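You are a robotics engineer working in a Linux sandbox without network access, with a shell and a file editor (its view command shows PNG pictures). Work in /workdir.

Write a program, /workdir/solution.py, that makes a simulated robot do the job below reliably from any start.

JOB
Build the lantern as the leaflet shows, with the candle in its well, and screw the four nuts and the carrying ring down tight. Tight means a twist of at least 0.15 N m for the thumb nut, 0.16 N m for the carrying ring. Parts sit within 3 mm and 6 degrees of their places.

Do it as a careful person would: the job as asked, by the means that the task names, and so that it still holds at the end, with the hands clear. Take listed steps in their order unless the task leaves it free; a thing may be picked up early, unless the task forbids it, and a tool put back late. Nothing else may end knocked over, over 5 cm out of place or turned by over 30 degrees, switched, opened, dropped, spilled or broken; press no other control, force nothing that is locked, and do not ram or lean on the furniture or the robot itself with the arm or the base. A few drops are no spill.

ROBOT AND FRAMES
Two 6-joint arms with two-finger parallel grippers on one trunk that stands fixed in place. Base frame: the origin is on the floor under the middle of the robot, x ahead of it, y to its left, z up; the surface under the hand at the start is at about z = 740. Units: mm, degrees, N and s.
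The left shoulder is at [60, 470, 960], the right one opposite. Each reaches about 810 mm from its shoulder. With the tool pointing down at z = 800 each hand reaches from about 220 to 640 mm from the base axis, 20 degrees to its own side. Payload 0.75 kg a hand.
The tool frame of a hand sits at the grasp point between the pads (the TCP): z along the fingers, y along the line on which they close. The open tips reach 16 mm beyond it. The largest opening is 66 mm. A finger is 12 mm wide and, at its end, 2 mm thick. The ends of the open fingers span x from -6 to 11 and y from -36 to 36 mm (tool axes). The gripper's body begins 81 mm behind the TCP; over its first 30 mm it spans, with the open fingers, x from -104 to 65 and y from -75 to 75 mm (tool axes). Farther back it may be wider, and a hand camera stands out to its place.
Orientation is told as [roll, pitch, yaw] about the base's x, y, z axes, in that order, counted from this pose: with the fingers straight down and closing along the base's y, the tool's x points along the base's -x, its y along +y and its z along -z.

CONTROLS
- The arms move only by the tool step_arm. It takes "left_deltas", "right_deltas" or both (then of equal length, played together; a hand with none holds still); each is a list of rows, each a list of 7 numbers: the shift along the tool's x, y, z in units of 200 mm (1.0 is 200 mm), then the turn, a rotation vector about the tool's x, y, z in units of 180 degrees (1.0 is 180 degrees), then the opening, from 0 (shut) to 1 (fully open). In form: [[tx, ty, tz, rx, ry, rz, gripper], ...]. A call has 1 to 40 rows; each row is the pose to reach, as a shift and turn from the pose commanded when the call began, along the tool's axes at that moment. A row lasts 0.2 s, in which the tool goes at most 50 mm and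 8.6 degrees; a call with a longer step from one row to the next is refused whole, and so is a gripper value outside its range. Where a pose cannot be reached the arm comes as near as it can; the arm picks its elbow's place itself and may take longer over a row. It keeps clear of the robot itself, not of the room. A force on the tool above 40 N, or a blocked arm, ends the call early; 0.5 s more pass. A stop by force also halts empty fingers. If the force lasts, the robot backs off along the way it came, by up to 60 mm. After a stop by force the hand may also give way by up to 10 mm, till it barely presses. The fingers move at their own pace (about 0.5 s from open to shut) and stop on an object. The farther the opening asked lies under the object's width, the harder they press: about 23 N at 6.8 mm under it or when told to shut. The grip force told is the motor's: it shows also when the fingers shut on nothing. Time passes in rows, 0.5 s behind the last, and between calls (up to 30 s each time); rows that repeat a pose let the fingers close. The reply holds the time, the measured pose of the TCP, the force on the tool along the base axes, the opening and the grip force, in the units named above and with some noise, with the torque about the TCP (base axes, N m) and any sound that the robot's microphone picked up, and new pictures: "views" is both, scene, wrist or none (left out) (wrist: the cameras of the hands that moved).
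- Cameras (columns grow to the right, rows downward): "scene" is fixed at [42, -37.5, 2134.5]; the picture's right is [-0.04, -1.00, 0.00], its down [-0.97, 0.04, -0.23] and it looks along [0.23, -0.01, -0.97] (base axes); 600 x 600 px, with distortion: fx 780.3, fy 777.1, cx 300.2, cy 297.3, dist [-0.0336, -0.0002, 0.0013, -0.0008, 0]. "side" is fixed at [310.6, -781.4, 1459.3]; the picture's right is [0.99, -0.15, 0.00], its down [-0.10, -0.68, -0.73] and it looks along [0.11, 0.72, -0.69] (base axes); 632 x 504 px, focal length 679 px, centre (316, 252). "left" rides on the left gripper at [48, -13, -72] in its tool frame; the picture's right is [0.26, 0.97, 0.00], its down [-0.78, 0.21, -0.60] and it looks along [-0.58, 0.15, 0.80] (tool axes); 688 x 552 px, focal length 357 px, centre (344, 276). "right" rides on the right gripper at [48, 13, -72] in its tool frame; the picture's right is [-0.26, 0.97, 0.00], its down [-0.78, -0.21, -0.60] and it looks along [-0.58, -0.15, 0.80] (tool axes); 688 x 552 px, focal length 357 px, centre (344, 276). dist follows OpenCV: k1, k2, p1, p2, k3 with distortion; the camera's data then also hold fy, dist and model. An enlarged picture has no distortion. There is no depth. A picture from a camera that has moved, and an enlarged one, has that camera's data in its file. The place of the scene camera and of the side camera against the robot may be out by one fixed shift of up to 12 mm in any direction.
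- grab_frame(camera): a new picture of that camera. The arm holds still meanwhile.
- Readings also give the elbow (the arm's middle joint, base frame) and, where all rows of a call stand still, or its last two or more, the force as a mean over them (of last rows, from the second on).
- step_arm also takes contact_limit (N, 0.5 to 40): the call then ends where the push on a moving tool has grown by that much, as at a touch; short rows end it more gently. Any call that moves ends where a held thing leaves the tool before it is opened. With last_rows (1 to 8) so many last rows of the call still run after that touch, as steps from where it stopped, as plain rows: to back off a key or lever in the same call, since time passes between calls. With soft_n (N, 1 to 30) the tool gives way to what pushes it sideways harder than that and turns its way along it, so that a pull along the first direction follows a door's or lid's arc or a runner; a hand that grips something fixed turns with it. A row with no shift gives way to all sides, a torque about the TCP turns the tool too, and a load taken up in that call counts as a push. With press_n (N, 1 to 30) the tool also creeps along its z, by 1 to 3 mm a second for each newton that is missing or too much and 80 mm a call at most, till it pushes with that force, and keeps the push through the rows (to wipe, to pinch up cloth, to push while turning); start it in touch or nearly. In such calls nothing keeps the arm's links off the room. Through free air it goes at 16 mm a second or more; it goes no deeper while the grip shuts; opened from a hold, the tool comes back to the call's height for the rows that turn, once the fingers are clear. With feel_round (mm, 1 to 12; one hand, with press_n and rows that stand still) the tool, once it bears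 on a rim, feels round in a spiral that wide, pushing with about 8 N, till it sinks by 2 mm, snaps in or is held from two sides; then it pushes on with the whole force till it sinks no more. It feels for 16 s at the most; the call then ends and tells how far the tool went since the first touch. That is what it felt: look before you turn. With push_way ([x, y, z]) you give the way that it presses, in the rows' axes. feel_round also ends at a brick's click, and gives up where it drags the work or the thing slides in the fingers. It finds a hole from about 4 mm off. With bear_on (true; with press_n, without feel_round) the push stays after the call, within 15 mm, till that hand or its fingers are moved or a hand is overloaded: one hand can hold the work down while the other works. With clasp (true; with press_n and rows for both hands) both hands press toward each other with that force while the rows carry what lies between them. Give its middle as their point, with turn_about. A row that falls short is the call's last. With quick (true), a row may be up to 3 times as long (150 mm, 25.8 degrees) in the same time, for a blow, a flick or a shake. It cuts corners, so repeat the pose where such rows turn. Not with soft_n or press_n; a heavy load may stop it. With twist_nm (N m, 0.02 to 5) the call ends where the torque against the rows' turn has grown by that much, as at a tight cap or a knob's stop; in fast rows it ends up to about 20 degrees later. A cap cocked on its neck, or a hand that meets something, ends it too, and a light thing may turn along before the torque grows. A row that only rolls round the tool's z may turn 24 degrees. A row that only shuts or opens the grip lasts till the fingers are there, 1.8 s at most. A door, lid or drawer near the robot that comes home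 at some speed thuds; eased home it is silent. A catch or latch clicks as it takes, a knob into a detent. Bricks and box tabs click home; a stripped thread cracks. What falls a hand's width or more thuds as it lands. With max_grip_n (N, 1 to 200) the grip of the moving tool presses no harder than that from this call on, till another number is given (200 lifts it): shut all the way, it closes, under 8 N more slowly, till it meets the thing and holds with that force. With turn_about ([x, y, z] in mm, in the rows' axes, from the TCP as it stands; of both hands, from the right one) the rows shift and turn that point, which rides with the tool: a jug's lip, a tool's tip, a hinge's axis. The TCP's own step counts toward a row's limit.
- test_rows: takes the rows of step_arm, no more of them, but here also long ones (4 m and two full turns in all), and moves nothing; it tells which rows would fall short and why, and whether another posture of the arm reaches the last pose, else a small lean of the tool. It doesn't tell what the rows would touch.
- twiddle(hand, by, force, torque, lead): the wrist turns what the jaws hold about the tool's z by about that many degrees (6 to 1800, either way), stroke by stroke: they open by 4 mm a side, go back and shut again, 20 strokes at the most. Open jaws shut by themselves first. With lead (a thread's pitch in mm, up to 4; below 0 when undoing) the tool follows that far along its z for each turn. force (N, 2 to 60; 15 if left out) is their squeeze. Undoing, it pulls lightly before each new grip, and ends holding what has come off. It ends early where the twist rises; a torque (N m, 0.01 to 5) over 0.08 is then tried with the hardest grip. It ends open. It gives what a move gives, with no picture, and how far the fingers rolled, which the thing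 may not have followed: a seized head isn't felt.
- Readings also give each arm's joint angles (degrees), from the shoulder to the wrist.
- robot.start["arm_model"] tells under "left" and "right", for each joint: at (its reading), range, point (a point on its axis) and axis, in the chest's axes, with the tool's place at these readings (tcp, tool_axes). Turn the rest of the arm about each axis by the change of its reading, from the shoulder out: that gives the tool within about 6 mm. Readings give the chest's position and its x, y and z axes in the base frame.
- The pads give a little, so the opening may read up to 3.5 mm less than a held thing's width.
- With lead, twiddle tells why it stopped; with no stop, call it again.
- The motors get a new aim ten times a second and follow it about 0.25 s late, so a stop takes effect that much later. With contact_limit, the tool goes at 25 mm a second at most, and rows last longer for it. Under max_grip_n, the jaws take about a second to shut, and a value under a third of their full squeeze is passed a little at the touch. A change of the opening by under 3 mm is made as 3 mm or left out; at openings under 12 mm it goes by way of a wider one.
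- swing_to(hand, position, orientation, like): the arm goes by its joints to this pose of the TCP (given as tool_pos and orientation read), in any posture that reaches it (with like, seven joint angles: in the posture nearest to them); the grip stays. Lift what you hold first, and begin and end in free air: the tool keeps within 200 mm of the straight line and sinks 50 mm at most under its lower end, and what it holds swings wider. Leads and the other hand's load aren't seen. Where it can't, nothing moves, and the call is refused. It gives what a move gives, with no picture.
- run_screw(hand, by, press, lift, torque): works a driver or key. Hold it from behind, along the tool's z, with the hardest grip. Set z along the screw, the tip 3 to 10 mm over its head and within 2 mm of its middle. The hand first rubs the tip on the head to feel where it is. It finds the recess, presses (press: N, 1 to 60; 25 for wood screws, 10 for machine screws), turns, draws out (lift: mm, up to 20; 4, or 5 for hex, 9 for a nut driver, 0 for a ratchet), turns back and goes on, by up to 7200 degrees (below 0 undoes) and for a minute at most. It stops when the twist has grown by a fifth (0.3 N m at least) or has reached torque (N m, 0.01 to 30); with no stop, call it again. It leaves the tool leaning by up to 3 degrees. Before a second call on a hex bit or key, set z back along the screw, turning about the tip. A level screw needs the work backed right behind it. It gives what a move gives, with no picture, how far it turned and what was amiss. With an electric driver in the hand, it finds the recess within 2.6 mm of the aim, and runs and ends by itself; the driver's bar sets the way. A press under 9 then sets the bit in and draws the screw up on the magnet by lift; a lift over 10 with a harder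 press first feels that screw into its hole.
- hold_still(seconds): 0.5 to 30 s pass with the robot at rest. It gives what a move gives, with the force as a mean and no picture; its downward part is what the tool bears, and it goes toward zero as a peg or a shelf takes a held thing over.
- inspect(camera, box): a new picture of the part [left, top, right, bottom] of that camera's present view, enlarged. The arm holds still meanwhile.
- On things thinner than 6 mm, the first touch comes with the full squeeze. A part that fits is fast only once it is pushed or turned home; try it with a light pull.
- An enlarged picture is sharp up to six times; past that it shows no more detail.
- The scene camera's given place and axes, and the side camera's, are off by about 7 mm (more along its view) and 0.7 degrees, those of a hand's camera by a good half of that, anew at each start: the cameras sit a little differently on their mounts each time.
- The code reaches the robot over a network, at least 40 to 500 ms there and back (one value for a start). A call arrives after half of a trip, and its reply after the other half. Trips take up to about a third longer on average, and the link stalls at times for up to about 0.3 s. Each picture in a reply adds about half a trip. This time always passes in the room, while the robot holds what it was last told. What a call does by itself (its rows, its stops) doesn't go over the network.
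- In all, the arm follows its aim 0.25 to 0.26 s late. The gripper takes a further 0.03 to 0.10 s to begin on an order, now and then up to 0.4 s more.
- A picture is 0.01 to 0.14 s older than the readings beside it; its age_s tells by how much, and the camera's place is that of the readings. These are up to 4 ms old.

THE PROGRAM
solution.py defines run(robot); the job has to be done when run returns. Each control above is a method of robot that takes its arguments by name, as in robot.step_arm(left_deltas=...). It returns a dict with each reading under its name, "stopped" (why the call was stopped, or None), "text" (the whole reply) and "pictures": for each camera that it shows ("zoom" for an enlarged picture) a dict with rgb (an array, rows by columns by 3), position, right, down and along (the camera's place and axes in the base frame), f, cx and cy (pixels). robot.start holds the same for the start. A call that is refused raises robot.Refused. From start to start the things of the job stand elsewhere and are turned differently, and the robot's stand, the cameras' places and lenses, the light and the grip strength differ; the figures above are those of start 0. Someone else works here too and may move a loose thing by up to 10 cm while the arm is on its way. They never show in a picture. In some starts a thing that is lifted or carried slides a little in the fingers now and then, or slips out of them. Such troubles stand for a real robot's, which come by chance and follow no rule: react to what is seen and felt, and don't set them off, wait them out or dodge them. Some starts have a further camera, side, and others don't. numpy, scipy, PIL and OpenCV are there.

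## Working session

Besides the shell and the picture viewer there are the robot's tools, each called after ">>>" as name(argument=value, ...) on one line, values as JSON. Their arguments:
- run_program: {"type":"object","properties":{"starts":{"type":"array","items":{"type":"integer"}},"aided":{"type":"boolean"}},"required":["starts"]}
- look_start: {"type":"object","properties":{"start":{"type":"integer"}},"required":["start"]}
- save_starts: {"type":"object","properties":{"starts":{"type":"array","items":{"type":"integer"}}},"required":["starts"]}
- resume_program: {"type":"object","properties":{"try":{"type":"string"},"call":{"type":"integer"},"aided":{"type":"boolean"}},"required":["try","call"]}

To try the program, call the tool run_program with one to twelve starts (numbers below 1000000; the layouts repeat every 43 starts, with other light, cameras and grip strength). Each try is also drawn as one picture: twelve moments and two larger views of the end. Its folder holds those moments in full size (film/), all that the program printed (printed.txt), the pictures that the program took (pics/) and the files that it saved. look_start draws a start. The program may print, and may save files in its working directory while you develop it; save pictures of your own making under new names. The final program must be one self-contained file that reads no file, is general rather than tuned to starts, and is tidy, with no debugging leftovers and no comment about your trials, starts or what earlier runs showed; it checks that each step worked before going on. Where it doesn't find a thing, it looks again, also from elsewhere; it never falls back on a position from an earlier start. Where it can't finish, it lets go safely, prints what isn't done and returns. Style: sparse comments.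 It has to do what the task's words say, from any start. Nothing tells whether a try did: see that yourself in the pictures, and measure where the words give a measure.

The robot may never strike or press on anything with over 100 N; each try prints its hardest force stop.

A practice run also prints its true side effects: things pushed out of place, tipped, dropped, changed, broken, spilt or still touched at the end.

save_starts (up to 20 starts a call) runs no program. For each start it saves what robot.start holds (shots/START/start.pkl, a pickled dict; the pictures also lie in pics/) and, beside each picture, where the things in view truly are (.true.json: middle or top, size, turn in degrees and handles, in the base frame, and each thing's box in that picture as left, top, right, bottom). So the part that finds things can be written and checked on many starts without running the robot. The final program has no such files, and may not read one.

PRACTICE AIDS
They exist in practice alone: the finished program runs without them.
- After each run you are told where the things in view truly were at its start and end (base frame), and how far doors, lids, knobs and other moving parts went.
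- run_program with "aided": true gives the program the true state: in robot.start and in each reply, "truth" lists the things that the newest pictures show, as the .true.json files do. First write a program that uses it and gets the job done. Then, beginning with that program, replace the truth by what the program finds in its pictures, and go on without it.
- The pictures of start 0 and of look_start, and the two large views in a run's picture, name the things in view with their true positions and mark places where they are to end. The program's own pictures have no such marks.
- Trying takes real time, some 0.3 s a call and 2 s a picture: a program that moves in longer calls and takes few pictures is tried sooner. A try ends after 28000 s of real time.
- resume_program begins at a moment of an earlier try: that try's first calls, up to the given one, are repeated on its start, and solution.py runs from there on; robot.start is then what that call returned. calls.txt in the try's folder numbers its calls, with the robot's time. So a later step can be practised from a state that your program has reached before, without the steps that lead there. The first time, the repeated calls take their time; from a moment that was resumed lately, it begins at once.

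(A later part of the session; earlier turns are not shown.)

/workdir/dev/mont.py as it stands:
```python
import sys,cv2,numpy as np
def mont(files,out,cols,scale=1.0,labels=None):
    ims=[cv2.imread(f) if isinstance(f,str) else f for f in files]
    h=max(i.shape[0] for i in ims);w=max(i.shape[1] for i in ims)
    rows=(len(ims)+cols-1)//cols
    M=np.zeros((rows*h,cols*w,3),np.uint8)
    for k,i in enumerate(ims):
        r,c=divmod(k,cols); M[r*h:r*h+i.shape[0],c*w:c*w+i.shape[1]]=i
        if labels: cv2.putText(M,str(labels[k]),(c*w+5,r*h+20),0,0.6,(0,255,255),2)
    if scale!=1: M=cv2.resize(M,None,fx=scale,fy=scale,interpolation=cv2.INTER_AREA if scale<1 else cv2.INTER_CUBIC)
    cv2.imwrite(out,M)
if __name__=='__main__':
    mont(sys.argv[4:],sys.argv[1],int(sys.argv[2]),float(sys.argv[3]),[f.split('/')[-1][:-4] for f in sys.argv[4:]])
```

>>> run_program(starts=[0,1,15], aided=true)

```text
start 0: the program crashed; ended at 376 s after 226 calls; force stops 0; side effects: none; picture: runs/022_start0/film.png
truly, at the start (base frame, mm): lantern base middle [433.0, -37.0, 819.0], turned 172.0 degrees; grooved corner post middle [460.0, -180.0, 810.0], turned -90.0 degrees; lantern pane middle [380.0, 150.0, 803.0], turned -90.0 degrees; grooved corner post middle [530.0, -180.0, 810.0], turned 0.0 degrees; lantern pane middle [430.0, 150.0, 803.0], turned -90.0 degrees; grooved corner post middle [460.0, -250.0, 810.0], turned 0.0 degrees; lantern pane middle [480.0, 150.0, 803.0], turned -90.0 degrees; grooved corner post middle [530.0, -250.0, 810.0], turned 90.0 degrees; lantern pane middle [530.0, 150.0, 803.0], turned -90.0 degrees; flameless pillar candle middle [271.0, 254.0, 778.0], turned -132.0 degrees; lantern roof middle [497.0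, -363.0, 774.0], turned 167.0 degrees; copper cowl middle [418.0, 289.0, 748.0], turned 6.0 degrees; thumb nut middle [316.0, -59.0, 746.0], turned 127.0 degrees; thumb nut middle [268.0, -346.0, 746.0], turned -88.0 degrees; thumb nut middle [237.0, 107.0, 746.0], turned 133.0 degrees; thumb nut middle [270.0, -98.0, 746.0], turned 33.0 degrees
truly, at the end (base frame, mm): lantern base middle [285.0, -15.0, 819.0], turned -178.0 degrees; grooved corner post middle [233.0, 33.0, 819.0], turned -87.0 degrees; lantern pane middle [380.0, 150.0, 803.0], turned -90.0 degrees; grooved corner post middle [530.0, -180.0, 810.0], turned 0.0 degrees; lantern pane middle [430.0, 150.0, 803.0], turned -90.0 degrees; grooved corner post middle [336.0, -63.0, 819.0], turned 92.0 degrees; lantern pane middle [480.0, 150.0, 803.0], turned -90.0 degrees; grooved corner post middle [333.0, 36.0, 819.0], turned -177.0 degrees; lantern pane middle [530.0, 150.0, 803.0], turned -90.0 degrees; flameless pillar candle middle [271.0, 254.0, 778.0], turned -132.0 degrees; lantern roof middle [497.0, -363.0, 774.0], turned 167.0 degrees; copper cowl middle [418.0, 289.0, 748.0], turned 6.0 degrees; thumb nut middle [313.0, -244.0, 746.0], turned 97.0 degrees; thumb nut middle [268.0, -346.0, 746.0], turned -88.0 degrees; thumb nut middle [237.0, 107.0, 746.0], turned 133.0 degrees; thumb nut middle [349.0, -270.0, 746.0], turned 3.0 degrees
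#226 t376 trouble in install: the post does not sit in its place
Traceback (most recent call last):
  File "solution.py", line 9, in run
    try: job.install(kind)
         ~~~~~~~~~~~^^^^^^
  File "/workdir/dev/hj.py", line 37, in g
    try: return f(s,*a,**k)
                ~^^^^^^^^^^
  File "/workdir/dev/sol.py", line 1808, in install
    raise Trouble(f"the {body.kind} does not sit in its place")
sol.Trouble: the post does not sit in its place

start 1: the program crashed; ended at 92 s after 53 calls; force stops 0; side effects: none; picture: runs/022_start1/film.png
truly, at the start (base frame, mm): lantern base middle [417.0, -21.0, 819.0], turned -111.0 degrees; grooved corner post middle [460.0, -180.0, 810.0], turned -90.0 degrees; lantern pane middle [380.0, 150.0, 803.0], turned -90.0 degrees; grooved corner post middle [530.0, -180.0, 810.0], turned 0.0 degrees; lantern pane middle [430.0, 150.0, 803.0], turned -90.0 degrees; grooved corner post middle [460.0, -250.0, 810.0], turned 0.0 degrees; lantern pane middle [480.0, 150.0, 803.0], turned -90.0 degrees; grooved corner post middle [530.0, -250.0, 810.0], turned 90.0 degrees; lantern pane middle [530.0, 150.0, 803.0], turned -90.0 degrees; flameless pillar candle middle [367.0, 300.0, 778.0], turned -8.0 degrees; lantern roof middle [432.0, -372.0, 774.0], turned -177.0 degrees; copper cowl middle [260.0, 235.0, 748.0], turned -158.0 degrees; thumb nut middle [557.0, -329.0, 746.0], turned -25.0 degrees; thumb nut middle [598.0, -301.0, 746.0], turned -89.0 degrees; thumb nut middle [381.0, -242.0, 746.0], turned 142.0 degrees; thumb nut middle [278.0, -255.0, 746.0], turned 132.0 degrees
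truly, at the end (base frame, mm): lantern base middle [417.0, -21.0, 819.0], turned -111.0 degrees; grooved corner post middle [460.0, -180.0, 810.0], turned -90.0 degrees; lantern pane middle [380.0, 150.0, 803.0], turned -90.0 degrees; grooved corner post middle [530.0, -180.0, 810.0], turned 0.0 degrees; lantern pane middle [430.0, 150.0, 803.0], turned -90.0 degrees; grooved corner post middle [460.0, -250.0, 810.0], turned 0.0 degrees; lantern pane middle [480.0, 150.0, 803.0], turned -90.0 degrees; grooved corner post middle [530.0, -250.0, 810.0], turned 90.0 degrees; lantern pane middle [530.0, 150.0, 803.0], turned -90.0 degrees; flameless pillar candle middle [367.0, 300.0, 778.0], turned -8.0 degrees; lantern roof middle [432.0, -372.0, 774.0], turned -177.0 degrees; copper cowl middle [260.0, 235.0, 748.0], turned -158.0 degrees; thumb nut middle [557.0, -329.0, 746.0], turned -25.0 degrees; thumb nut middle [598.0, -301.0, 746.0], turned -89.0 degrees; thumb nut middle [381.0, -242.0, 746.0], turned 142.0 degrees; thumb nut middle [278.0, -255.0, 746.0], turned 132.0 degrees
#53 t92 trouble in refind: the ring is not where it was
Traceback (most recent call last):
  File "solution.py", line 6, in run
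    job.make_room(); checkpoint(job,'room'); scene_overlay(job)
    ~~~~~~~~~~~~~^^
  File "/workdir/dev/hj.py", line 37, in g
    try: return f(s,*a,**k)
                ~^^^^^^^^^^
  File "/workdir/dev/sol.py", line 1711, in make_room
    self.ferry(body)
    ~~~~~~~~~~^^^^^^
  File "/workdir/dev/hj.py", line 37, in g
    try: return f(s,*a,**k)
                ~^^^^^^^^^^
  File "/workdir/dev/sol.py", line 1744, in ferry
    self.set_down(move.arm, body, move.target, move.width)
    ~~~~~~~~~~~~~^^^^^^^^^^^^^^^^^^^^^^^^^^^^^^^^^^^^^^^^^
  File "/workdir/dev/hj.py", line 37, in g
    try: return f(s,*a,**k)
                ~^^^^^^^^^^
  File "/workdir/dev/sol.py", line 1497, in set_down
    self.refind(arm, body)
    ~~~~~~~~~~~^^^^^^^^^^^
  File "/workdir/dev/hj.py", line 37, in g
    try: return f(s,*a,**k)
                ~^^^^^^^^^^
  File "/workdir/dev/sol.py", line 1524, in refind
    raise Moved(f"the {body.kind} is not where it was")
sol.Moved: the ring is not where it was

start 15: the program crashed; ended at 391 s after 215 calls; force stops 0; side effects: none; picture: runs/022_start15/film.png
truly, at the start (base frame, mm): lantern base middle [389.0, 38.0, 819.0], turned 133.0 degrees; grooved corner post middle [510.0, -130.0, 810.0], turned -90.0 degrees; lantern pane middle [430.0, 200.0, 803.0], turned -90.0 degrees; grooved corner post middle [580.0, -130.0, 810.0], turned 0.0 degrees; lantern pane middle [480.0, 200.0, 803.0], turned -90.0 degrees; grooved corner post middle [510.0, -200.0, 810.0], turned 0.0 degrees; lantern pane middle [530.0, 200.0, 803.0], turned -90.0 degrees; grooved corner post middle [580.0, -200.0, 810.0], turned 90.0 degrees; lantern pane middle [580.0, 200.0, 803.0], turned -90.0 degrees; flameless pillar candle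 middle [521.0, 311.0, 778.0], turned -135.0 degrees; lantern roof middle [469.0, -329.0, 774.0], turned -89.0 degrees; copper cowl middle [546.0, 74.0, 748.0], turned 78.0 degrees; thumb nut middle [275.0, -289.0, 746.0], turned 137.0 degrees; thumb nut middle [400.0, -130.0, 746.0], turned 158.0 degrees; thumb nut middle [592.0, -299.0, 746.0], turned -55.0 degrees; thumb nut middle [648.0, -180.0, 746.0], turned -85.0 degrees
truly, at the end (base frame, mm): lantern base middle [308.0, -8.0, 819.0], turned 91.0 degrees; grooved corner post middle [257.0, 42.0, 819.0], turned -89.0 degrees; lantern pane middle [258.0, -8.0, 821.0], turned -89.0 degrees; grooved corner post middle [259.0, -58.0, 819.0], turned 1.0 degrees; lantern pane middle [480.0, 200.0, 803.0], turned -90.0 degrees; grooved corner post middle [359.0, -57.0, 819.0], turned 92.0 degrees; lantern pane middle [530.0, 200.0, 803.0], turned -90.0 degrees; grooved corner post middle [357.0, 43.0, 819.0], turned -177.0 degrees; lantern pane middle [580.0, 200.0, 803.0], turned -90.0 degrees; flameless pillar candle middle [307.0, -7.0, 797.0], turned -177.0 degrees; lantern roof middle [469.0, -329.0, 774.0], turned -89.0 degrees; copper cowl middle [546.0, 74.0, 748.0], turned 78.0 degrees; thumb nut middle [275.0, -289.0, 746.0], turned 137.0 degrees; thumb nut middle [400.0, -130.0, 746.0], turned 158.0 degrees; thumb nut middle [592.0, -299.0, 746.0], turned -55.0 degrees; thumb nut middle [648.0, -180.0, 746.0], turned -85.0 degrees
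#215 t390 trouble in refind: the pane is not where it was
Traceback (most recent call last):
  File "solution.py", line 9, in run
    try: job.install(kind)
         ~~~~~~~~~~~^^^^^^
  File "/workdir/dev/hj.py", line 37, in g
    try: return f(s,*a,**k)
                ~^^^^^^^^^^
  File "/workdir/dev/sol.py", line 1790, in install
    body, seat, move = self.choose(kind)
                       ~~~~~~~~~~~^^^^^^
  File "/workdir/dev/sol.py", line 1779, in choose
    table = np.array([[least_costs(self.arms, body, seat.targets(), rise).min() for seat in seats] for body in loose])
                       ~~~~~~~~~~~^^^^^^^^^^^^^^^^^^^^^^^^^^^^^^^^^^^^^^^
  File "/workdir/dev/sol.py", line 1303, in least_costs
    return np.min([move_costs(arm, grasps, body.T, np.array(targets), rise, True).min(0) for arm in arms], 0).clip(0, 25)
                   ~~~~~~~~~~^^^^^^^^^^^^^^^^^^^^^^^^^^^^^^^^^^^^^^^^^^^^^^^^^^^^
  File "/workdir/dev/sol.py", line 1270, in move_costs
    picks = T @ grasps.taken
                ^^^^^^^^^^^^
AttributeError: 'NoneType' object has no attribute 'taken'
```

```bash
cd /workdir; cat > dev/lg <<'EOF'
#!/bin/bash
# lg RUN [from] [to] [-s]: log without step lines (or with, -s), between call numbers
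awk -v a=${2:-0} -v b=${3:-99999} -v s=$4 '/^#[0-9]/{n=substr($1,2)+0; if(s&&n>=a&&n<=b){$2="";print}; next} n>=a&&n<=b{ sub(/^ +/,""); print (s?"":n" ") $0}' /workdir/runs/$1/log.txt | sed -E 's/, /,/g; s/\.0([],])/\1/g' | cut -c1-${W:-200}
EOF
chmod +x dev/lg; dev/lg 022_start0 30; echo; dev/lg 022_start1 36 99 -s
```

```text
32 LOOK base:0.95/157 board:0.98/101 roof:0.94/228
35 LOOK base:0.88/409 board:0.89/92 rack:0.88/126 roof:0.85/59
35 CAL left [ 0.24 -0.21  0.45 -1.05  1.63  1.1 ] wrist [ 0.4  -0.6  -0.01  0.01  0.05 -0.02] cam [ 2.59 -1.65  1.67  0.43  0.05 -0.24]
35 CAL right [-0.13 -0.11 -0.31  1.75  0.45 -2.17] wrist [ 1.58  0.53 -0.    0.07 -0.02 -0.04] cam [ 1.87  5.62 -2.31 -0.19 -0.11  0.05]
35 CHECKPOINT 37 t55.9 survey
35 > make_room
35 > ferry nut
35 PLAN nut right cost 0.8 tilt 0/0 camz 0.00 spot [0,0,7] to [309,-244,740]
38 LOOK base:0.85/55 nut:0.85/54 | at [309.8,-56.1,746.5] y-0 true [316,-59,746] z740.0 y127 t0
44 > set_down right nut  
45 LOOK base:0.95/104 board:0.85/13! nut:0.88/49 | at [309.8,-242.3,773.3] y-30 true [314,-244,774] z767.0 y97 t1
48 > let_go right nut 
51 LOOK base:0.96/137 board:0.77/13! rack:0.98/46 nut:0.89/54 | at [308.6,-242.6,746.5] y-30 true [313,-244,746] z740.0 y97 t0
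51 > ferry nut
51 PLAN nut right cost 0.0 tilt 0/0 camz 0.00 spot [0,0,7] to [345,-268,740]
53 LOOK base:0.97/39 board:0.97/97 nut:0.87/54 | at [264.1,-97.2,746.5] y-0 true [270,-98,746] z740.0 y33 t0
58 > set_down right nut  
59 LOOK roof:0.98/66 nut:0.82/49 | at [342.6,-265.6,770.8] y-31 true [347,-267,772] z765.0 y2 t1
62 > let_go right nut 
65 LOOK roof:0.98/101 nut:0.84/55 | at [344.7,-267.8,746.5] y-30 true [349,-270,746] z740.0 y3 t0
65 > ferry ring
65 PLAN ring right cost 0.1 tilt 2/0 camz 0.00 spot [0,0,6] to [345,-306,755]
67 LOOK ring:0.91/87 | at [267.2,4.1,748.5] y30 
74 > set_down right ring  
75 LOOK base:0.80/151 roof:1.00/50 ring:0.86/78 | at [344.6,-324.4,773.1] y-0 
78 > let_go right ring 
81 LOOK base:0.90/154 roof:1.00/49 ring:0.86/87 | at [345.3,-324.6,748.6] y3 
81 > move_base
85 LOOK base:0.97/243 board:0.85/54 rack:0.94/48 | at [428.3,-35.3,818.5] y-8 true [433,-37,819] z740.0 y172 t0
87 LOOK base:0.97/181 board:0.98/52 roof:0.95/105 | at [428.1,-35.6,818.5] y-8 true [433,-37,819] z740.0 y172 t0
101 LOOK base:0.94/254 rack:0.93/15 | at [278,-14.8,818.5] y1 true [282,-16,819] z740.0 y-180 t0
101 LOOK base:0.88/197 board:1.00/32 roof:0.96/77 | at [278.4,-15.3,818.5] y1 true [282,-16,819] z740.0 y-180 t0
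101 CHECKPOINT 103 t179.8 room
101 > install post
101 PLAN post right cost 1.6 tilt 0/0 camz 0.00 spot [0,0,78] to [329,-65,759]
106 LOOK board:1.00/55 roof:0.98/189 post:0.90/105 | at [456.9,-248.4,810.2] y0 true [460,-250,810] z750.0 y0 t0
112 LOOK base:0.93/206 board:0.82/28 post:0.88/104 | miss [2.5,-1.5,151.6,-0.8,-0.7,-0.3] true [333,-64,971] z910.0 y90 t1
112 > enter right post post
116 ! stopped in row 3 (right hand): the force on the tool changed by as much as was asked; the commanded pose now lies on the row's line,as far along as the tool got
116 LOOK base:0.90/202 board:0.93/29 post:0.87/104 | miss [-1.1,1.3,141,0.3,2,-0.1] true [332,-65,960] z900.0 y90 t2
118 LOOK base:0.94/192 board:0.87/30 post:0.81/104 | miss [-0.8,0.7,148.8,0.4,2.4,-0.2] true [333,-64,968] z907.0 y90 t2
124 LOOK base:0.92/190 board:1.00/16 post:0.87/104 | miss [0.5,-0.5,128.3,-0.3,0.6,-0.4] true [333,-65,948] z887.0 y90 t1
124 > lower right post post 
126 LOOK base:0.83/149 rack:0.92/59 post:0.87/89 | miss [0.6,-0.6,8.1,0.1,0.2,-0.8] true [335,-65,827] z767.0 y90 t0
128 LOOK base:0.84/149 rack:0.86/58 post:0.83/92 | miss [-0.8,0.3,4.9,0.2,0.7,-0.3] true [335,-64,824] z764.0 y91 t1
133 LOOK base:0.86/146 rack:0.75/57 post:0.89/95 | miss [-0.7,0.1,5.4,0.2,0.5,0.3] true [335,-65,824] z764.0 y92 t0
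135 LOOK base:0.87/141 rack:0.91/47 post:0.91/97 | miss [-0.6,0.4,4.7,0.1,0.4,0.8] true [336,-64,824] z763.0 y93 t0
140 LOOK base:0.86/132 rack:0.87/46 post:0.72/95 | miss [-1,0.9,0.6,0.1,0.5,0.9] true [336,-64,819] z759.0 y92 t0
140 > let_go right post 
144 LOOK base:0.88/197 rack:0.89/93 post:0.76/88 | miss [-1.7,1.7,1.3,0.7,0.7,-0.1] true [337,-64,819] z759.0 y92 t0
144 CHECKPOINT 145 t251.7 post
144 > install post
144 PLAN post right cost 1.2 tilt 0/0 camz 0.00 spot [0,0,62] to [229,33,759]
146 LOOK board:0.99/93 roof:0.97/139 post:0.88/105 | at [456.7,-178.4,810.1] y-90 true [460,-180,810] z750.0 y-90 t0
152 LOOK base+:0.85/191 post:0.76/102 | miss [1.3,0.6,145.5,1.4,-0.7,0.4] true [232,32,965] z904.0 y-88 t2
152 > enter right post post
157 LOOK base+:0.80/176 post:0.73/103 | miss [-0.6,0.6,126.2,0.2,0.2,-0.4] true [233,33,945] z885.0 y-88 t0
157 > lower right post post 
159 LOOK base+:0.92/146 post:0.79/89 | miss [0.6,0.2,8.7,-0.4,-0.3,-0] true [233,32,828] z768.0 y-88 t0
161 LOOK base+:0.90/143 post:0.79/90 | miss [0.5,0.7,6.5,0.4,-0.5,1.2] true [233,33,825] z765.0 y-87 t1
166 LOOK base+:0.95/136 post:0.77/82 | miss [-0.5,-0,0.2,-0.4,0.3,0.7] true [233,33,819] z759.0 y-87 t0
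166 > let_go right post 
170 LOOK base+:0.82/225 post:0.88/88 | miss [-0.9,-0.4,1.4,0,0.2,0.8] true [233,33,819] z759.0 y-87 t0
170 CHECKPOINT 171 t293.8 post
170 > install post
170 PLAN post right cost 2.6 tilt 12/12 camz 0.21 spot [0,0,62] to [329,37,759]
172 LOOK board:1.00/67 rack:1.00/55 roof:0.92/86 post:0.98/66 | at [527,-248.6,810.1] y90 true [530,-250,810] z750.0 y90 t0
178 LOOK base+:0.86/221(s25) rack:0.91/91 post:0.76/78 | miss [0.8,-1.1,150.4,0.2,-0.2,-0.5] true [332,38,968] z908.0 y-178 t0
178 > enter right post post
184 LOOK base+:0.83/226 rack:0.92/89 post:0.81/91 | miss [1.4,-0.9,139.6,1.1,0.8,-0.4] true [330,39,957] z897.0 y-178 t2
186 LOOK base+:0.83/247 rack:0.92/89 post:0.80/91 | miss [1.6,-0.5,141.6,1.1,0.8,-0.4] true [330,38,959] z898.0 y-178 t2
191 ! stopped in row 3 (right hand): the force on the tool changed by as much as was asked; the commanded pose now lies on the row's line,as far along as the tool got
191 LOOK base+:0.84/249 rack:0.92/88 post:0.77/87 | miss [1.8,-2.3,142.9,-0.9,-0.4,-0.1] true [331,38,960] z900.0 y-178 t1
193 LOOK base+:0.79/240 rack:0.95/87 post:0.74/87 | miss [3,-4.3,145.5,-1,-0.3,0.1] true [330,40,963] z902.0 y-178 t1
197 LOOK base+:0.82/244 rack:0.93/91 post:0.72/90 | miss [2.6,-3,140,-0.3,-0.6,0.1] true [331,40,957] z897.0 y-178 t0
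199 LOOK base+:0.83/254 rack:0.93/89 post:0.81/86 | miss [3.2,-2.4,140.3,-0.2,-0.9,-0.1] true [330,39,957] z897.0 y-178 t0
204 ! stopped in row 5 (right hand): the force on the tool changed by as much as was asked; the commanded pose now lies on the row's line,as far along as the tool got
204 LOOK base+:0.79/246 rack:0.91/94 post:0.74/87 | miss [1.6,-3,141.9,-1,0.2,0] true [331,39,959] z899.0 y-178 t1
206 LOOK base+:0.79/243 rack:0.90/94 post:0.68/84 | miss [0.9,-3.9,144.4,-1.4,0.5,-0.3] true [331,40,961] z901.0 y-178 t2
210 LOOK base+:0.81/241 rack:0.90/94 post:0.74/85 | miss [1,-3.6,140.1,-0.6,0.2,0.3] true [332,40,957] z897.0 y-177 t1
212 LOOK base+:0.78/246 rack:0.95/94 post:0.73/84 | miss [2.1,-4.1,142.1,-0.3,-0,0.1] true [331,41,959] z899.0 y-178 t1
217 LOOK base+:0.84/256 rack:0.93/94 post:0.80/71 | miss [0.1,-0.4,123.7,-0.6,-1.1,-0.4] true [334,37,941] z881.0 y-178 t1
217 > lower right post post 
219 LOOK base+:0.65/153 rack:0.95/55 post:0.83/64 | miss [-0.7,-0.6,8.7,-0.2,0.2,-0.3] true [333,37,827] z767.0 y-178 t0
221 LOOK base+:0.55/164 rack:0.98/49 post:0.79/52 | miss [0.1,0,0.9,-0.5,-0.4,1] true [333,36,819] z759.0 y-177 t0
221 > let_go right post 
225 LOOK base+:0.70/299(s19) rack:0.90/86 post:0.78/54 | miss [-0.7,1.1,2.8,0.3,0.2,0.8] true [333,36,819] z759.0 y-177 t0
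225 TROUBLE the post does not sit in its place

#36  R 15r [-66.2,-92,-1.9,-0.4,-0.5,-90.2,66] -> t61.7 [451.2,-270.8,1011.8] [0,-4.4,125.9] F[-3.1,-1.1,-0.8] M[0.01,-0.1,0.03] gap 65.9 g0.0
LOOK base:0.90/362 board:0.85/103 rack:0.89/94 roof:0.98/60
CAL left [-0.65 -0.45  0.24  2.48  2.31 -5.08] wrist [ 0.43 -0.66  0.07 -0.02 -0.05  0.07] cam [ 1.1   3.51 -0.82 -0.2  -0.01 -0.27]
CAL right [ 1.1   0.16 -0.27 -3.68 -0.1   0.49] wrist [ 1.68 -0.31 -0.05 -0.04  0.18 -0.01] cam [ 2.44  4.95  1.53 -0.03  0.24  0.3 ]
CHECKPOINT 38 t61.7 survey
> make_room
> ferry ring
PLAN ring right cost 0.1 tilt 2/0 camz -0.00 spot [0,0,6] to [313,-335,755]
#39  R 14r [-288.1,20.3,240.7,-1.7,-1.1,-30.3,48] -> t75.1 [261.9,-33.4,796.3] [-1.3,-4.8,156.7] F[-0.6,0.6,0.3] M[-0.09,0.02,0] gap 48.0 g0.0
LOOK ring:0.84/93 | at [243.2,-26.9,747.7] y-111 
#41  R 3r [0.1,-5.4,22.4,-0.2,-0.2,0.7,48] -> t76.9 [262.1,-32.6,771] [-0.4,-4.7,156] F[-1.5,-2.2,1.3] M[-0.08,0.05,0.03] gap 48.0 g0.1
#42  R 3r [-1.8,-0.4,3.4,0,-0.4,-0.4,48] -> t78.2 [259,-30.8,768] [-0.4,-5.2,155.8] F[-1.2,-2.1,1.1] M[-0.05,0,0] gap 48.0 g0.0
#43  R 2r [0,0,0,0,0,0,0] -> t79.5 [259.5,-29.8,768.1] [-0.5,-5.2,156] F[-0.73,-1.89,1.46] M[-0.03,0,0.02] gap 23.0 g24.8
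#44  R 3r [-2.4,-3.3,-32.7,0.9,0.2,-0.2,0] -> t80.9 [258.1,-31.6,784.7] [0.1,-5.3,156] F[0.1,1.1,-2.6] M[0.08,-0.04,-0.01] gap 23.0 g24.6
> set_down right ring  
#45  R 14r [164.1,253.8,-13.5,1,2.6,39.7,0] -> t84.5 [309.9,-319.9,794.6] [-0.1,-3.4,116.7] F[-0.2,-0.1,0.9] M[-0.06,0.09,0.02] gap 23.0 g24.8
LOOK roof:1.00/43 ring:0.85/62 | at [300.8,-311.3,775.1] y-149 
#47  R 4r [3.7,1.9,22.6,0.5,1.3,0.8,0] -> t86.4 [309.2,-324.7,769.7] [-0.6,-2.1,115.6] F[-1.1,0,1.4] M[0.01,0.06,0] gap 23.0 g25.1
#48  R 4r [0.3,-1.9,2.2,0.2,0.1,-0.1,0] -> t87.9 [310.3,-324.5,767.6] [-0.8,-2.1,115.5] F[1,-0.5,2.4] M[-0.01,0.09,-0.04] gap 23.0 g25.1
> let_go right ring 
#49  R 1r [0.1,-0.2,-0.3,0.1,-0.2,0.3,0] -> t88.8 [310.3,-324.5,767.5] [-0.8,-2.1,115.5] F[1.3,0,1.1] M[0.06,0.05,-0.01] gap 23.0 g25.5
#50  R 2r [0,0,0,0,0,0,38] -> t90.2 [309.7,-324.1,767.5] [-0.8,-2.3,115.7] F[-0.25,-0.04,0.56] M[0.03,-0.03,-0.02] gap 38.1 g0.1
#51  R 3r [-3,-5.8,-37.4,1.5,-0.6,-0.4,38] -> t91.5 [309.3,-323.4,798.9] [-1.2,-2.6,115.8] F[0.4,0.6,-2.2] M[0.04,-0.07,0] gap 38.1 g0.0
LOOK board:0.86/14 roof:1.00/46 ring:0.87/97!(s34) | at [302.7,-315.7,748.3] y-150 
> refind right ring
LOOK board:0.79/14! roof:1.00/46 ring:0.87/97!(s34) | at [302.7,-315.7,748.3] y-150 
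DISCOVER ring False [218,-320,748]
TROUBLE the ring is not where it was
```

```bash
cd /workdir; W=170 dev/lg 022_start0 178 217 -s | grep -v '^!' | sed 's/ gap.*//; s/LOOK.*|//'; dev/lg 022_start15 78 | grep -v '^[0-9]* >' | sed 's/LOOK//'
```

```text
#178  R 21r [-243.2,207.6,-188.2,18.7,-0.1,-88.6,0] -> t308.9 [324.7,39.9,982.2] [1.3,14.5,-179.6] F[-0.3,-1.5,0.8] M[-0.04,0.01,-0.01]
 miss [0.8,-1.1,150.4,0.2,-0.2,-0.5] true [332,38,968] z908.0 y-178 t0
> enter right post post
#180  R 2r [1.2,1.5,-2.8,1.3,1.1,-0.1,0] -> t310.5 [325.6,38.8,966.4] [1.8,14.8,-179.5] F[2.4,7.1,1.1] M[-0.07,0.12,0.03]
#181  R 2r [-2.8,-1.9,-5.3,0.7,0,-1,0] -> t311.5 [324.8,39.2,970.3] [1.4,15,-178.5] F[1.8,4.4,0.5] M[-0.12,0.02,0.01]
#182  R 2r [0.7,-0.4,-4.8,0.3,-0.1,0.9,0] -> t312.6 [321.8,41.2,976.1] [0.7,15.2,-179.1] F[3.2,8.2,0.9] M[-0.11,0.03,-0.03]
#183  R 18r [-6.5,1.4,27.6,-2.1,-1.2,-0.7,0] -> t316.8 [322.5,39.5,970] [1,14.9,-178.9] F[-1.6,-1.8,8] M[-0.21,0.04,-0.09]
#184  R {'contact_limit': 6} 4r [2.2,1.2,3.6,0.6,0.4,0.4,0] -> t318.2 [322.7,40.5,969.7] [0.3,15.4,-179.2] F[-0.6,1.4,11.7] M[-0.29,0.12,-0.02]
 miss [1.4,-0.9,139.6,1.1,0.8,-0.4] true [330,39,957] z897.0 y-178 t2
#186  R 2r [2.3,-2.2,-18.2,0.9,0.7,-0,0] -> t319.7 [322.3,40,971.6] [0.3,15.4,-179.2] F[-1,-3.6,-1.7] M[0.09,-0.08,0.06]
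 miss [1.6,-0.5,141.6,1.1,0.8,-0.4] true [330,38,959] z898.0 y-178 t2
#188  R 2r [3.7,0.9,-9.2,2.5,-0.2,0.1,0] -> t321.4 [322.6,40.4,973.3] [-1,14.9,-179.2] F[3.1,6.9,-0.4] M[-0.07,0,0]
#189  R 2r [0.1,0.8,1.6,-0.1,-0.1,-0.1,0] -> t322.4 [323,40.3,971.3] [-1.1,14.9,-179.1] F[3.5,7.4,0.5] M[-0.11,-0.01,-0.02]
#190  R 16r [-9.2,1.4,21.4,-2.2,-1.2,-0.5,0] -> t326.2 [324,39.6,970.1] [-1.2,14.8,-179.1] F[-0.9,-1.3,6] M[0.1,-0.19,0.02]
#191  R {'contact_limit': 6} 5r [1.3,-1.2,2.5,1,0.9,0.2,0] -> t327.6 [323.7,39.4,972.5] [-1.6,15,-179.3] F[-1.7,-5.6,-1.3] M[0.05,-0.02,0]
 miss [1.8,-2.3,142.9,-0.9,-0.4,-0.1] true [331,38,960] z900.0 y-178 t1
#193  R 2r [-0.1,-1.2,-1.9,-0,-0,0,0] -> t329.1 [322.3,41.1,975.1] [-1.7,15,-179.3] F[-2.2,-4.9,-2.7] M[0.05,-0.02,0]
 miss [3,-4.3,145.5,-1,-0.3,0.1] true [330,40,963] z902.0 y-178 t1
#195  R 2r [-1.6,3.7,12.2,-1.8,0.2,-0.4,0] -> t330.6 [322.8,40.5,969.8] [-0.5,15.3,-179] F[-0.4,1.1,4.9] M[0.04,-0.03,-0.02]
#196  R 15r [-5.7,-1.4,8.2,0,-0.5,-0.1,0] -> t334.3 [322.5,40.2,969] [-0.9,15.6,-178.8] F[0.7,1.3,15.3] M[-0.21,-0.02,-0.04]
#197  R {'contact_limit': 6} 5r [2.2,1,3.9,0.6,0.4,0.6,0] -> t335.9 [323.3,40.5,968.5] [-2,16.3,-179.3] F[-0.3,-0.2,17.1] M[-0.37,0.06,-0.06]
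 miss [2.6,-3,140,-0.3,-0.6,0.1] true [331,40,957] z897.0 y-178 t0
#199  R 2r [3.8,-3.3,-18.7,1.4,1.1,0,0] -> t337.4 [322.9,40.3,968.9] [-1.5,16,-179.4] F[-2.4,-5.5,-1.7] M[0.02,-0.03,0.01]
 miss [3.2,-2.4,140.3,-0.2,-0.9,-0.1] true [330,39,957] z897.0 y-178 t0
#201  R 2r [3.9,2.2,-8.4,0.7,1.6,-0,0] -> t338.9 [321.4,40.1,968.6] [-1.6,17,-178.6] F[1.4,5.5,3.6] M[-0.11,0.15,-0.02]
#202  R 2r [-1.1,0.2,9.2,-1.2,-0.4,0.6,0] -> t339.9 [323.1,39.5,968.7] [-1.6,17,-179.4] F[-2.6,-4.5,-1.7] M[0.1,0,0.05]
#203  R 15r [-4.8,2.6,11.8,-1.1,-0.7,-0.8,0] -> t343.5 [323.2,40.8,967.8] [-1.6,17.2,-179.1] F[-1.3,-2,8.6] M[0.11,-0.06,0]
#204  R {'contact_limit': 6} 5r [0.9,-2.1,-2.8,1.7,0.6,0.7,0] -> t345.4 [323.5,39.9,969.2] [-2.2,17.4,-179.7] F[-1.5,-4.5,-1.1] M[0.13,-0.04,0.04]
 miss [1.6,-3,141.9,-1,0.2,0] true [331,39,959] z899.0 y-178 t1
#206  R 2r [0.4,-1.6,-3.6,0.1,-0,0,0] -> t346.9 [323.6,40.7,971.7] [-2.5,17.5,-179.8] F[-1.4,-3.5,-1.5] M[0.08,-0.08,0.04]
 miss [0.9,-3.9,144.4,-1.4,0.5,-0.3] true [331,40,961] z901.0 y-178 t2
#208  R 2r [-2.2,1.7,8.6,-1.7,-0.6,-0.7,0] -> t348.3 [323.5,40.3,967.6] [-1.2,17,-179.1] F[-1.4,-3.6,0.6] M[0.11,-0.03,0.02]
#209  R 15r [-3.9,3.1,11.8,-1.3,-0.3,-0.2,0] -> t352.0 [323.1,41,967] [-1.1,17.5,-178.9] F[0,0.9,12.9] M[-0.11,0.03,-0.01]
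#210  R {'contact_limit': 6} 5r [0.4,-2.1,-1.1,1.5,0.5,0.6,0] -> t353.7 [324.1,41.2,966.7] [-2,17.9,-179.1] F[0,-0.3,13.1] M[-0.35,0.08,-0.02]
 miss [1,-3.6,140.1,-0.6,0.2,0.3] true [332,40,957] z897.0 y-177 t1
#212  R 2r [3.2,-3.7,-14.4,0.7,0.7,-0.4,0] -> t355.1 [323,42.1,968.7] [-1.6,17.8,-179.1] F[-0.8,-3.2,-1.6] M[0.01,0.02,0]
 miss [2.1,-4.1,142.1,-0.3,-0,0.1] true [331,41,959] z899.0 y-178 t1
#214  R 2r [4.1,3.6,-7.1,0.5,0.7,0.3,0] -> t356.6 [323,41.1,966.7] [-1.3,17.8,-179] F[1,5.7,3.2] M[-0.05,0.12,0.01]
#215  R 2r [0.5,0.9,-0.4,0,0.1,0.5,0] -> t357.6 [323,40.3,966.7] [-1.4,17.9,-179.3] F[2.6,6.5,2] M[-0.04,0.05,-0.02]
#216  R 15r [-11.2,1.1,20.2,-1.9,-1.3,-1.3,0] -> t361.3 [326.3,38.1,959] [-1,18,-179] F[0.9,-0.8,0] M[0.11,-0.16,-0.01]
#217  R {'contact_limit': 6} 3r [0.7,-1.7,1.3,1.2,0.7,0.5,0] -> t362.5 [326,38.3,950.3] [-1.1,18,-179.3] F[1.5,1.4,1.4] M[-0.13,-0.01,-0.07]
 miss [0.1,-0.4,123.7,-0.6,-1.1,-0.4] true [334,37,941] z881.0 y-178 t1
> lower right post post 
78  base:0.87/149 board:0.83/18 rack:0.75/20 post:0.85/84 | miss [-1.2,0.8,1,0.5,0.1,0.4] true [361,-61,820] z760.0 y93 t0
82  base:0.92/226 board:1.00/31 rack:0.90/81 post:0.95/85 | miss [-1.1,0.6,0.4,0,0.3,0.5] true [360,-61,819] z759.0 y93 t0
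82 CHECKPOINT 83 t156.8 post
82 PLAN post right cost 1.8 tilt 12/12 camz -0.21 spot [0,0,62] to [258,41,759]
84  board:0.98/102 roof:1.00/76 post:0.95/105 | at [511.4,-124.3,810.1] y-90 true [510,-130,810] z750.0 y-90 t0
92  base+:0.94/303 rack:0.99/77 roof:0.96/179 post:0.83/103 | miss [1.8,2.1,147.1,0.5,-1.5,0] true [258,36,966] z906.0 y-88 t2
98  base+:0.95/281 rack:0.98/65 roof:0.98/130 post:0.81/103 | miss [-0.8,1,127.6,0.3,-0,-0.1] true [257,37,946] z886.0 y-87 t0
100  base+:0.97/158 post:0.81/91 | miss [-0.4,-0.1,12.3,-0,0.4,0.1] true [257,36,831] z771.0 y-88 t0
102  base+:0.95/151 post:0.82/90 | miss [0.5,-0.2,5.8,0.2,-0.3,0.8] true [256,36,825] z764.0 y-87 t0
107  base+:0.95/149 post:0.75/91 | miss [-0.4,0.1,5.5,0,0.1,-0.1] true [257,36,824] z764.0 y-88 t0
109  base+:0.96/150 post:0.83/89 | miss [0.4,-0.7,7,-0.6,-0.6,1.8] true [257,36,826] z765.0 y-86 t1
114  base+:0.97/139 post:0.74/81 | miss [-0.6,-0.2,0.3,-0.2,0.2,-0.1] true [257,36,819] z759.0 y-88 t0
118  base+:0.96/272 rack:1.00/15 roof:0.97/37 post:1.00/86 | miss [-0.6,0.1,1.1,0.3,0,-0.1] true [257,36,819] z759.0 y-88 t0
118 CHECKPOINT 119 t220.0 post
118 PLAN post right cost 4.0 tilt 12/12 camz -0.21 spot [0,0,62] to [357,44,759]
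120  board:1.00/29 roof:1.00/26 post:0.96/129 | at [581.7,-194.2,810.1] y91 true [580,-200,810] z750.0 y90 t0
126  base+:0.93/154 rack:0.90/98 post:0.84/128 | miss [0.2,-2.8,151.7,-0.5,1,-0.3] true [355,41,969] z909.0 y-178 t1
132 ! stopped in row 2 (right hand): the force on the tool changed by as much as was asked; the commanded pose now lies on the row's line,as far along as the tool got
132  base+:0.91/190 rack:0.93/92 post:0.75/128 | miss [-0.7,-0.2,126.3,0.4,-0.1,-0.1] true [358,40,944] z883.0 y-177 t0
134  base+:0.84/102 rack:1.00/13 post:0.84/113 | miss [-0,0.7,3.4,0.1,-0.2,-0.1] true [357,39,821] z761.0 y-177 t0
136  base+:0.89/90 rack:1.00/15 post:0.81/112 | miss [0.1,1.2,0.6,0.5,0,1.4] true [357,39,819] z759.0 y-176 t0
140  base+:0.90/135 rack:0.98/108 post:0.88/113 | miss [0.2,1.2,0.8,0.3,-0.1,1.2] true [357,39,819] z759.0 y-176 t0
140 CHECKPOINT 141 t259.8 post
140 PLAN post right cost 3.5 tilt 22/22 camz 0.37 spot [0,0,62] to [262,-60,759]
142  base+:0.87/100 board:1.00/74 rack:1.00/24 post:0.91/58 | at [580.9,-124.6,810] y0 true [580,-130,810] z750.0 y0 t0
150  base+:0.89/419 rack:0.98/55 post:0.89/88 | miss [5.7,0.5,149.5,0,-5.5,-0.8] true [261,-63,967] z906.0 y2 t5
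155 ! stopped in row 4 (right hand): the force on the tool changed by as much as was asked; the commanded pose now lies on the row's line,as far along as the tool got
155  base+:0.87/463 rack:0.97/32 post:0.89/66 | miss [-2.5,2.4,139.4,-0.7,1.4,0.6] true [261,-61,957] z897.0 y3 t2
157  base+:0.89/430 rack:0.97/37 post:0.92/66 | miss [-4.1,5.1,145.1,-0.4,1.9,0.5] true [260,-59,963] z903.0 y3 t2
162  base+:0.89/420 rack:0.96/26 post:0.84/58 | miss [-0.3,0.8,128,0.3,0.7,0.3] true [262,-63,946] z885.0 y3 t1
164  base+:0.89/159 post:0.85/52 | miss [-0.4,-0.1,7.1,-0.1,0.2,0.9] true [260,-62,825] z765.0 y2 t0
166  base+:0.85/153 post:0.90/48 | miss [-0.4,-0.3,1.1,0.3,0.2,1] true [261,-61,819] z759.0 y3 t0
170  base+:0.83/325 post:0.94/50 | miss [-0,-1.8,2.1,-0.9,-0.5,0.8] true [261,-61,819] z759.0 y2 t0
170 CHECKPOINT 171 t310.6 post
170 PLAN candle left cost 1.2 tilt 0/0 camz -0.00 spot [0,0,42] to [310,-5,759]
173  rack:0.89/95 candle:0.93/84 | at [519.7,316.9,778] y0 true [521,311,778] z740.0 y-135 t0
179  base+:0.85/107 roof:0.97/117 candle:0.87/83 | miss [5.4,4.1,16.9,1,-0.9,-0] true [315,-10,814] z775.0 y-178 t1
183  base+:0.76/88 roof:1.00/84 candle:0.88/76 | miss [-0.9,-0.7,0.4,-0.1,0.6,-0] true [307,-7,797] z759.0 y-177 t0
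185  base+:0.77/88 roof:1.00/91 candle:0.86/76 | miss [-0.8,-0.6,0.2,0,0.2,0] true [307,-7,797] z759.0 y-177 t0
189  base+:0.69/295 roof:0.94/174 candle:0.97/76 | miss [-1.6,-0.1,0.3,0,0.2,0] true [307,-7,797] z759.0 y-177 t0
189 CHECKPOINT 190 t350.9 candle
189 PLAN pane left cost 0.3 tilt 0/0 camz -0.00 spot [0,0,78] to [258,-4,764]
191  board:0.96/93 rack:0.89/102 roof:0.93/241 pane:0.94/31 | at [429.1,205.9,802.8] y90 true [430,200,803] z746.0 y-90 t0
197  base+:0.75/548 board:0.97/79 pane:0.91/32 | miss [-2.6,2.4,125.1,-0.3,0.9,-0] true [256,-10,946] z889.0 y-89 t1
203  base+:0.71/496 board:1.00/67 pane:0.90/31 | miss [-0.8,1.5,102.4,-0.1,-0,0.1] true [257,-9,923] z865.0 y-89 t1
205  base+:0.70/206 board:0.85/27 pane:0.87/30 | miss [-0.8,-0.1,9.1,0,0.2,-0.4] true [258,-9,830] z773.0 y-89 t1
207  base+:0.72/184 board:0.75/20 pane:0.87/30 | miss [-1,0.8,0.4,0.2,0.3,0.1] true [258,-9,821] z764.0 y-89 t1
211  base+:0.72/374(s17) board:0.97/37 pane:0.88/25 | miss [-0.6,1.3,1.1,0.2,-0.5,-0.1] true [258,-8,821] z764.0 y-89 t0
211 CHECKPOINT 212 t385.6 pane
211 PLAN pane left cost 6.3 tilt 22/22 camz 0.37 spot [0,0,92] to [310,-52,764]
213  rack:0.89/104 pane:0.00/0! | at [479,206,802.9] y90 true [480,200,803] z746.0 y-90 t0
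213  rack:0.92/104 pane:0.00/0! | at [479,206,802.9] y90 true [480,200,803] z746.0 y-90 t0
213 DISCOVER pane False [338,260,742]
213 TROUBLE the pane is not where it was
```

```bash
cd /workdir/runs/022_start15; ls v01[89]* v02*| tr '\n' ' '; python3 ../../dev/mont.py ../../view/m.png 2 1 v0192.jpg v0198.jpg v0208.jpg v0214.jpg
```

```text
v0180.jpg v0184.jpg v0186.jpg v0190.jpg v0192.jpg v0198.jpg v0204.jpg v0206.jpg v0208.jpg v0212.jpg v0214.jpg v0215.jpg 
```

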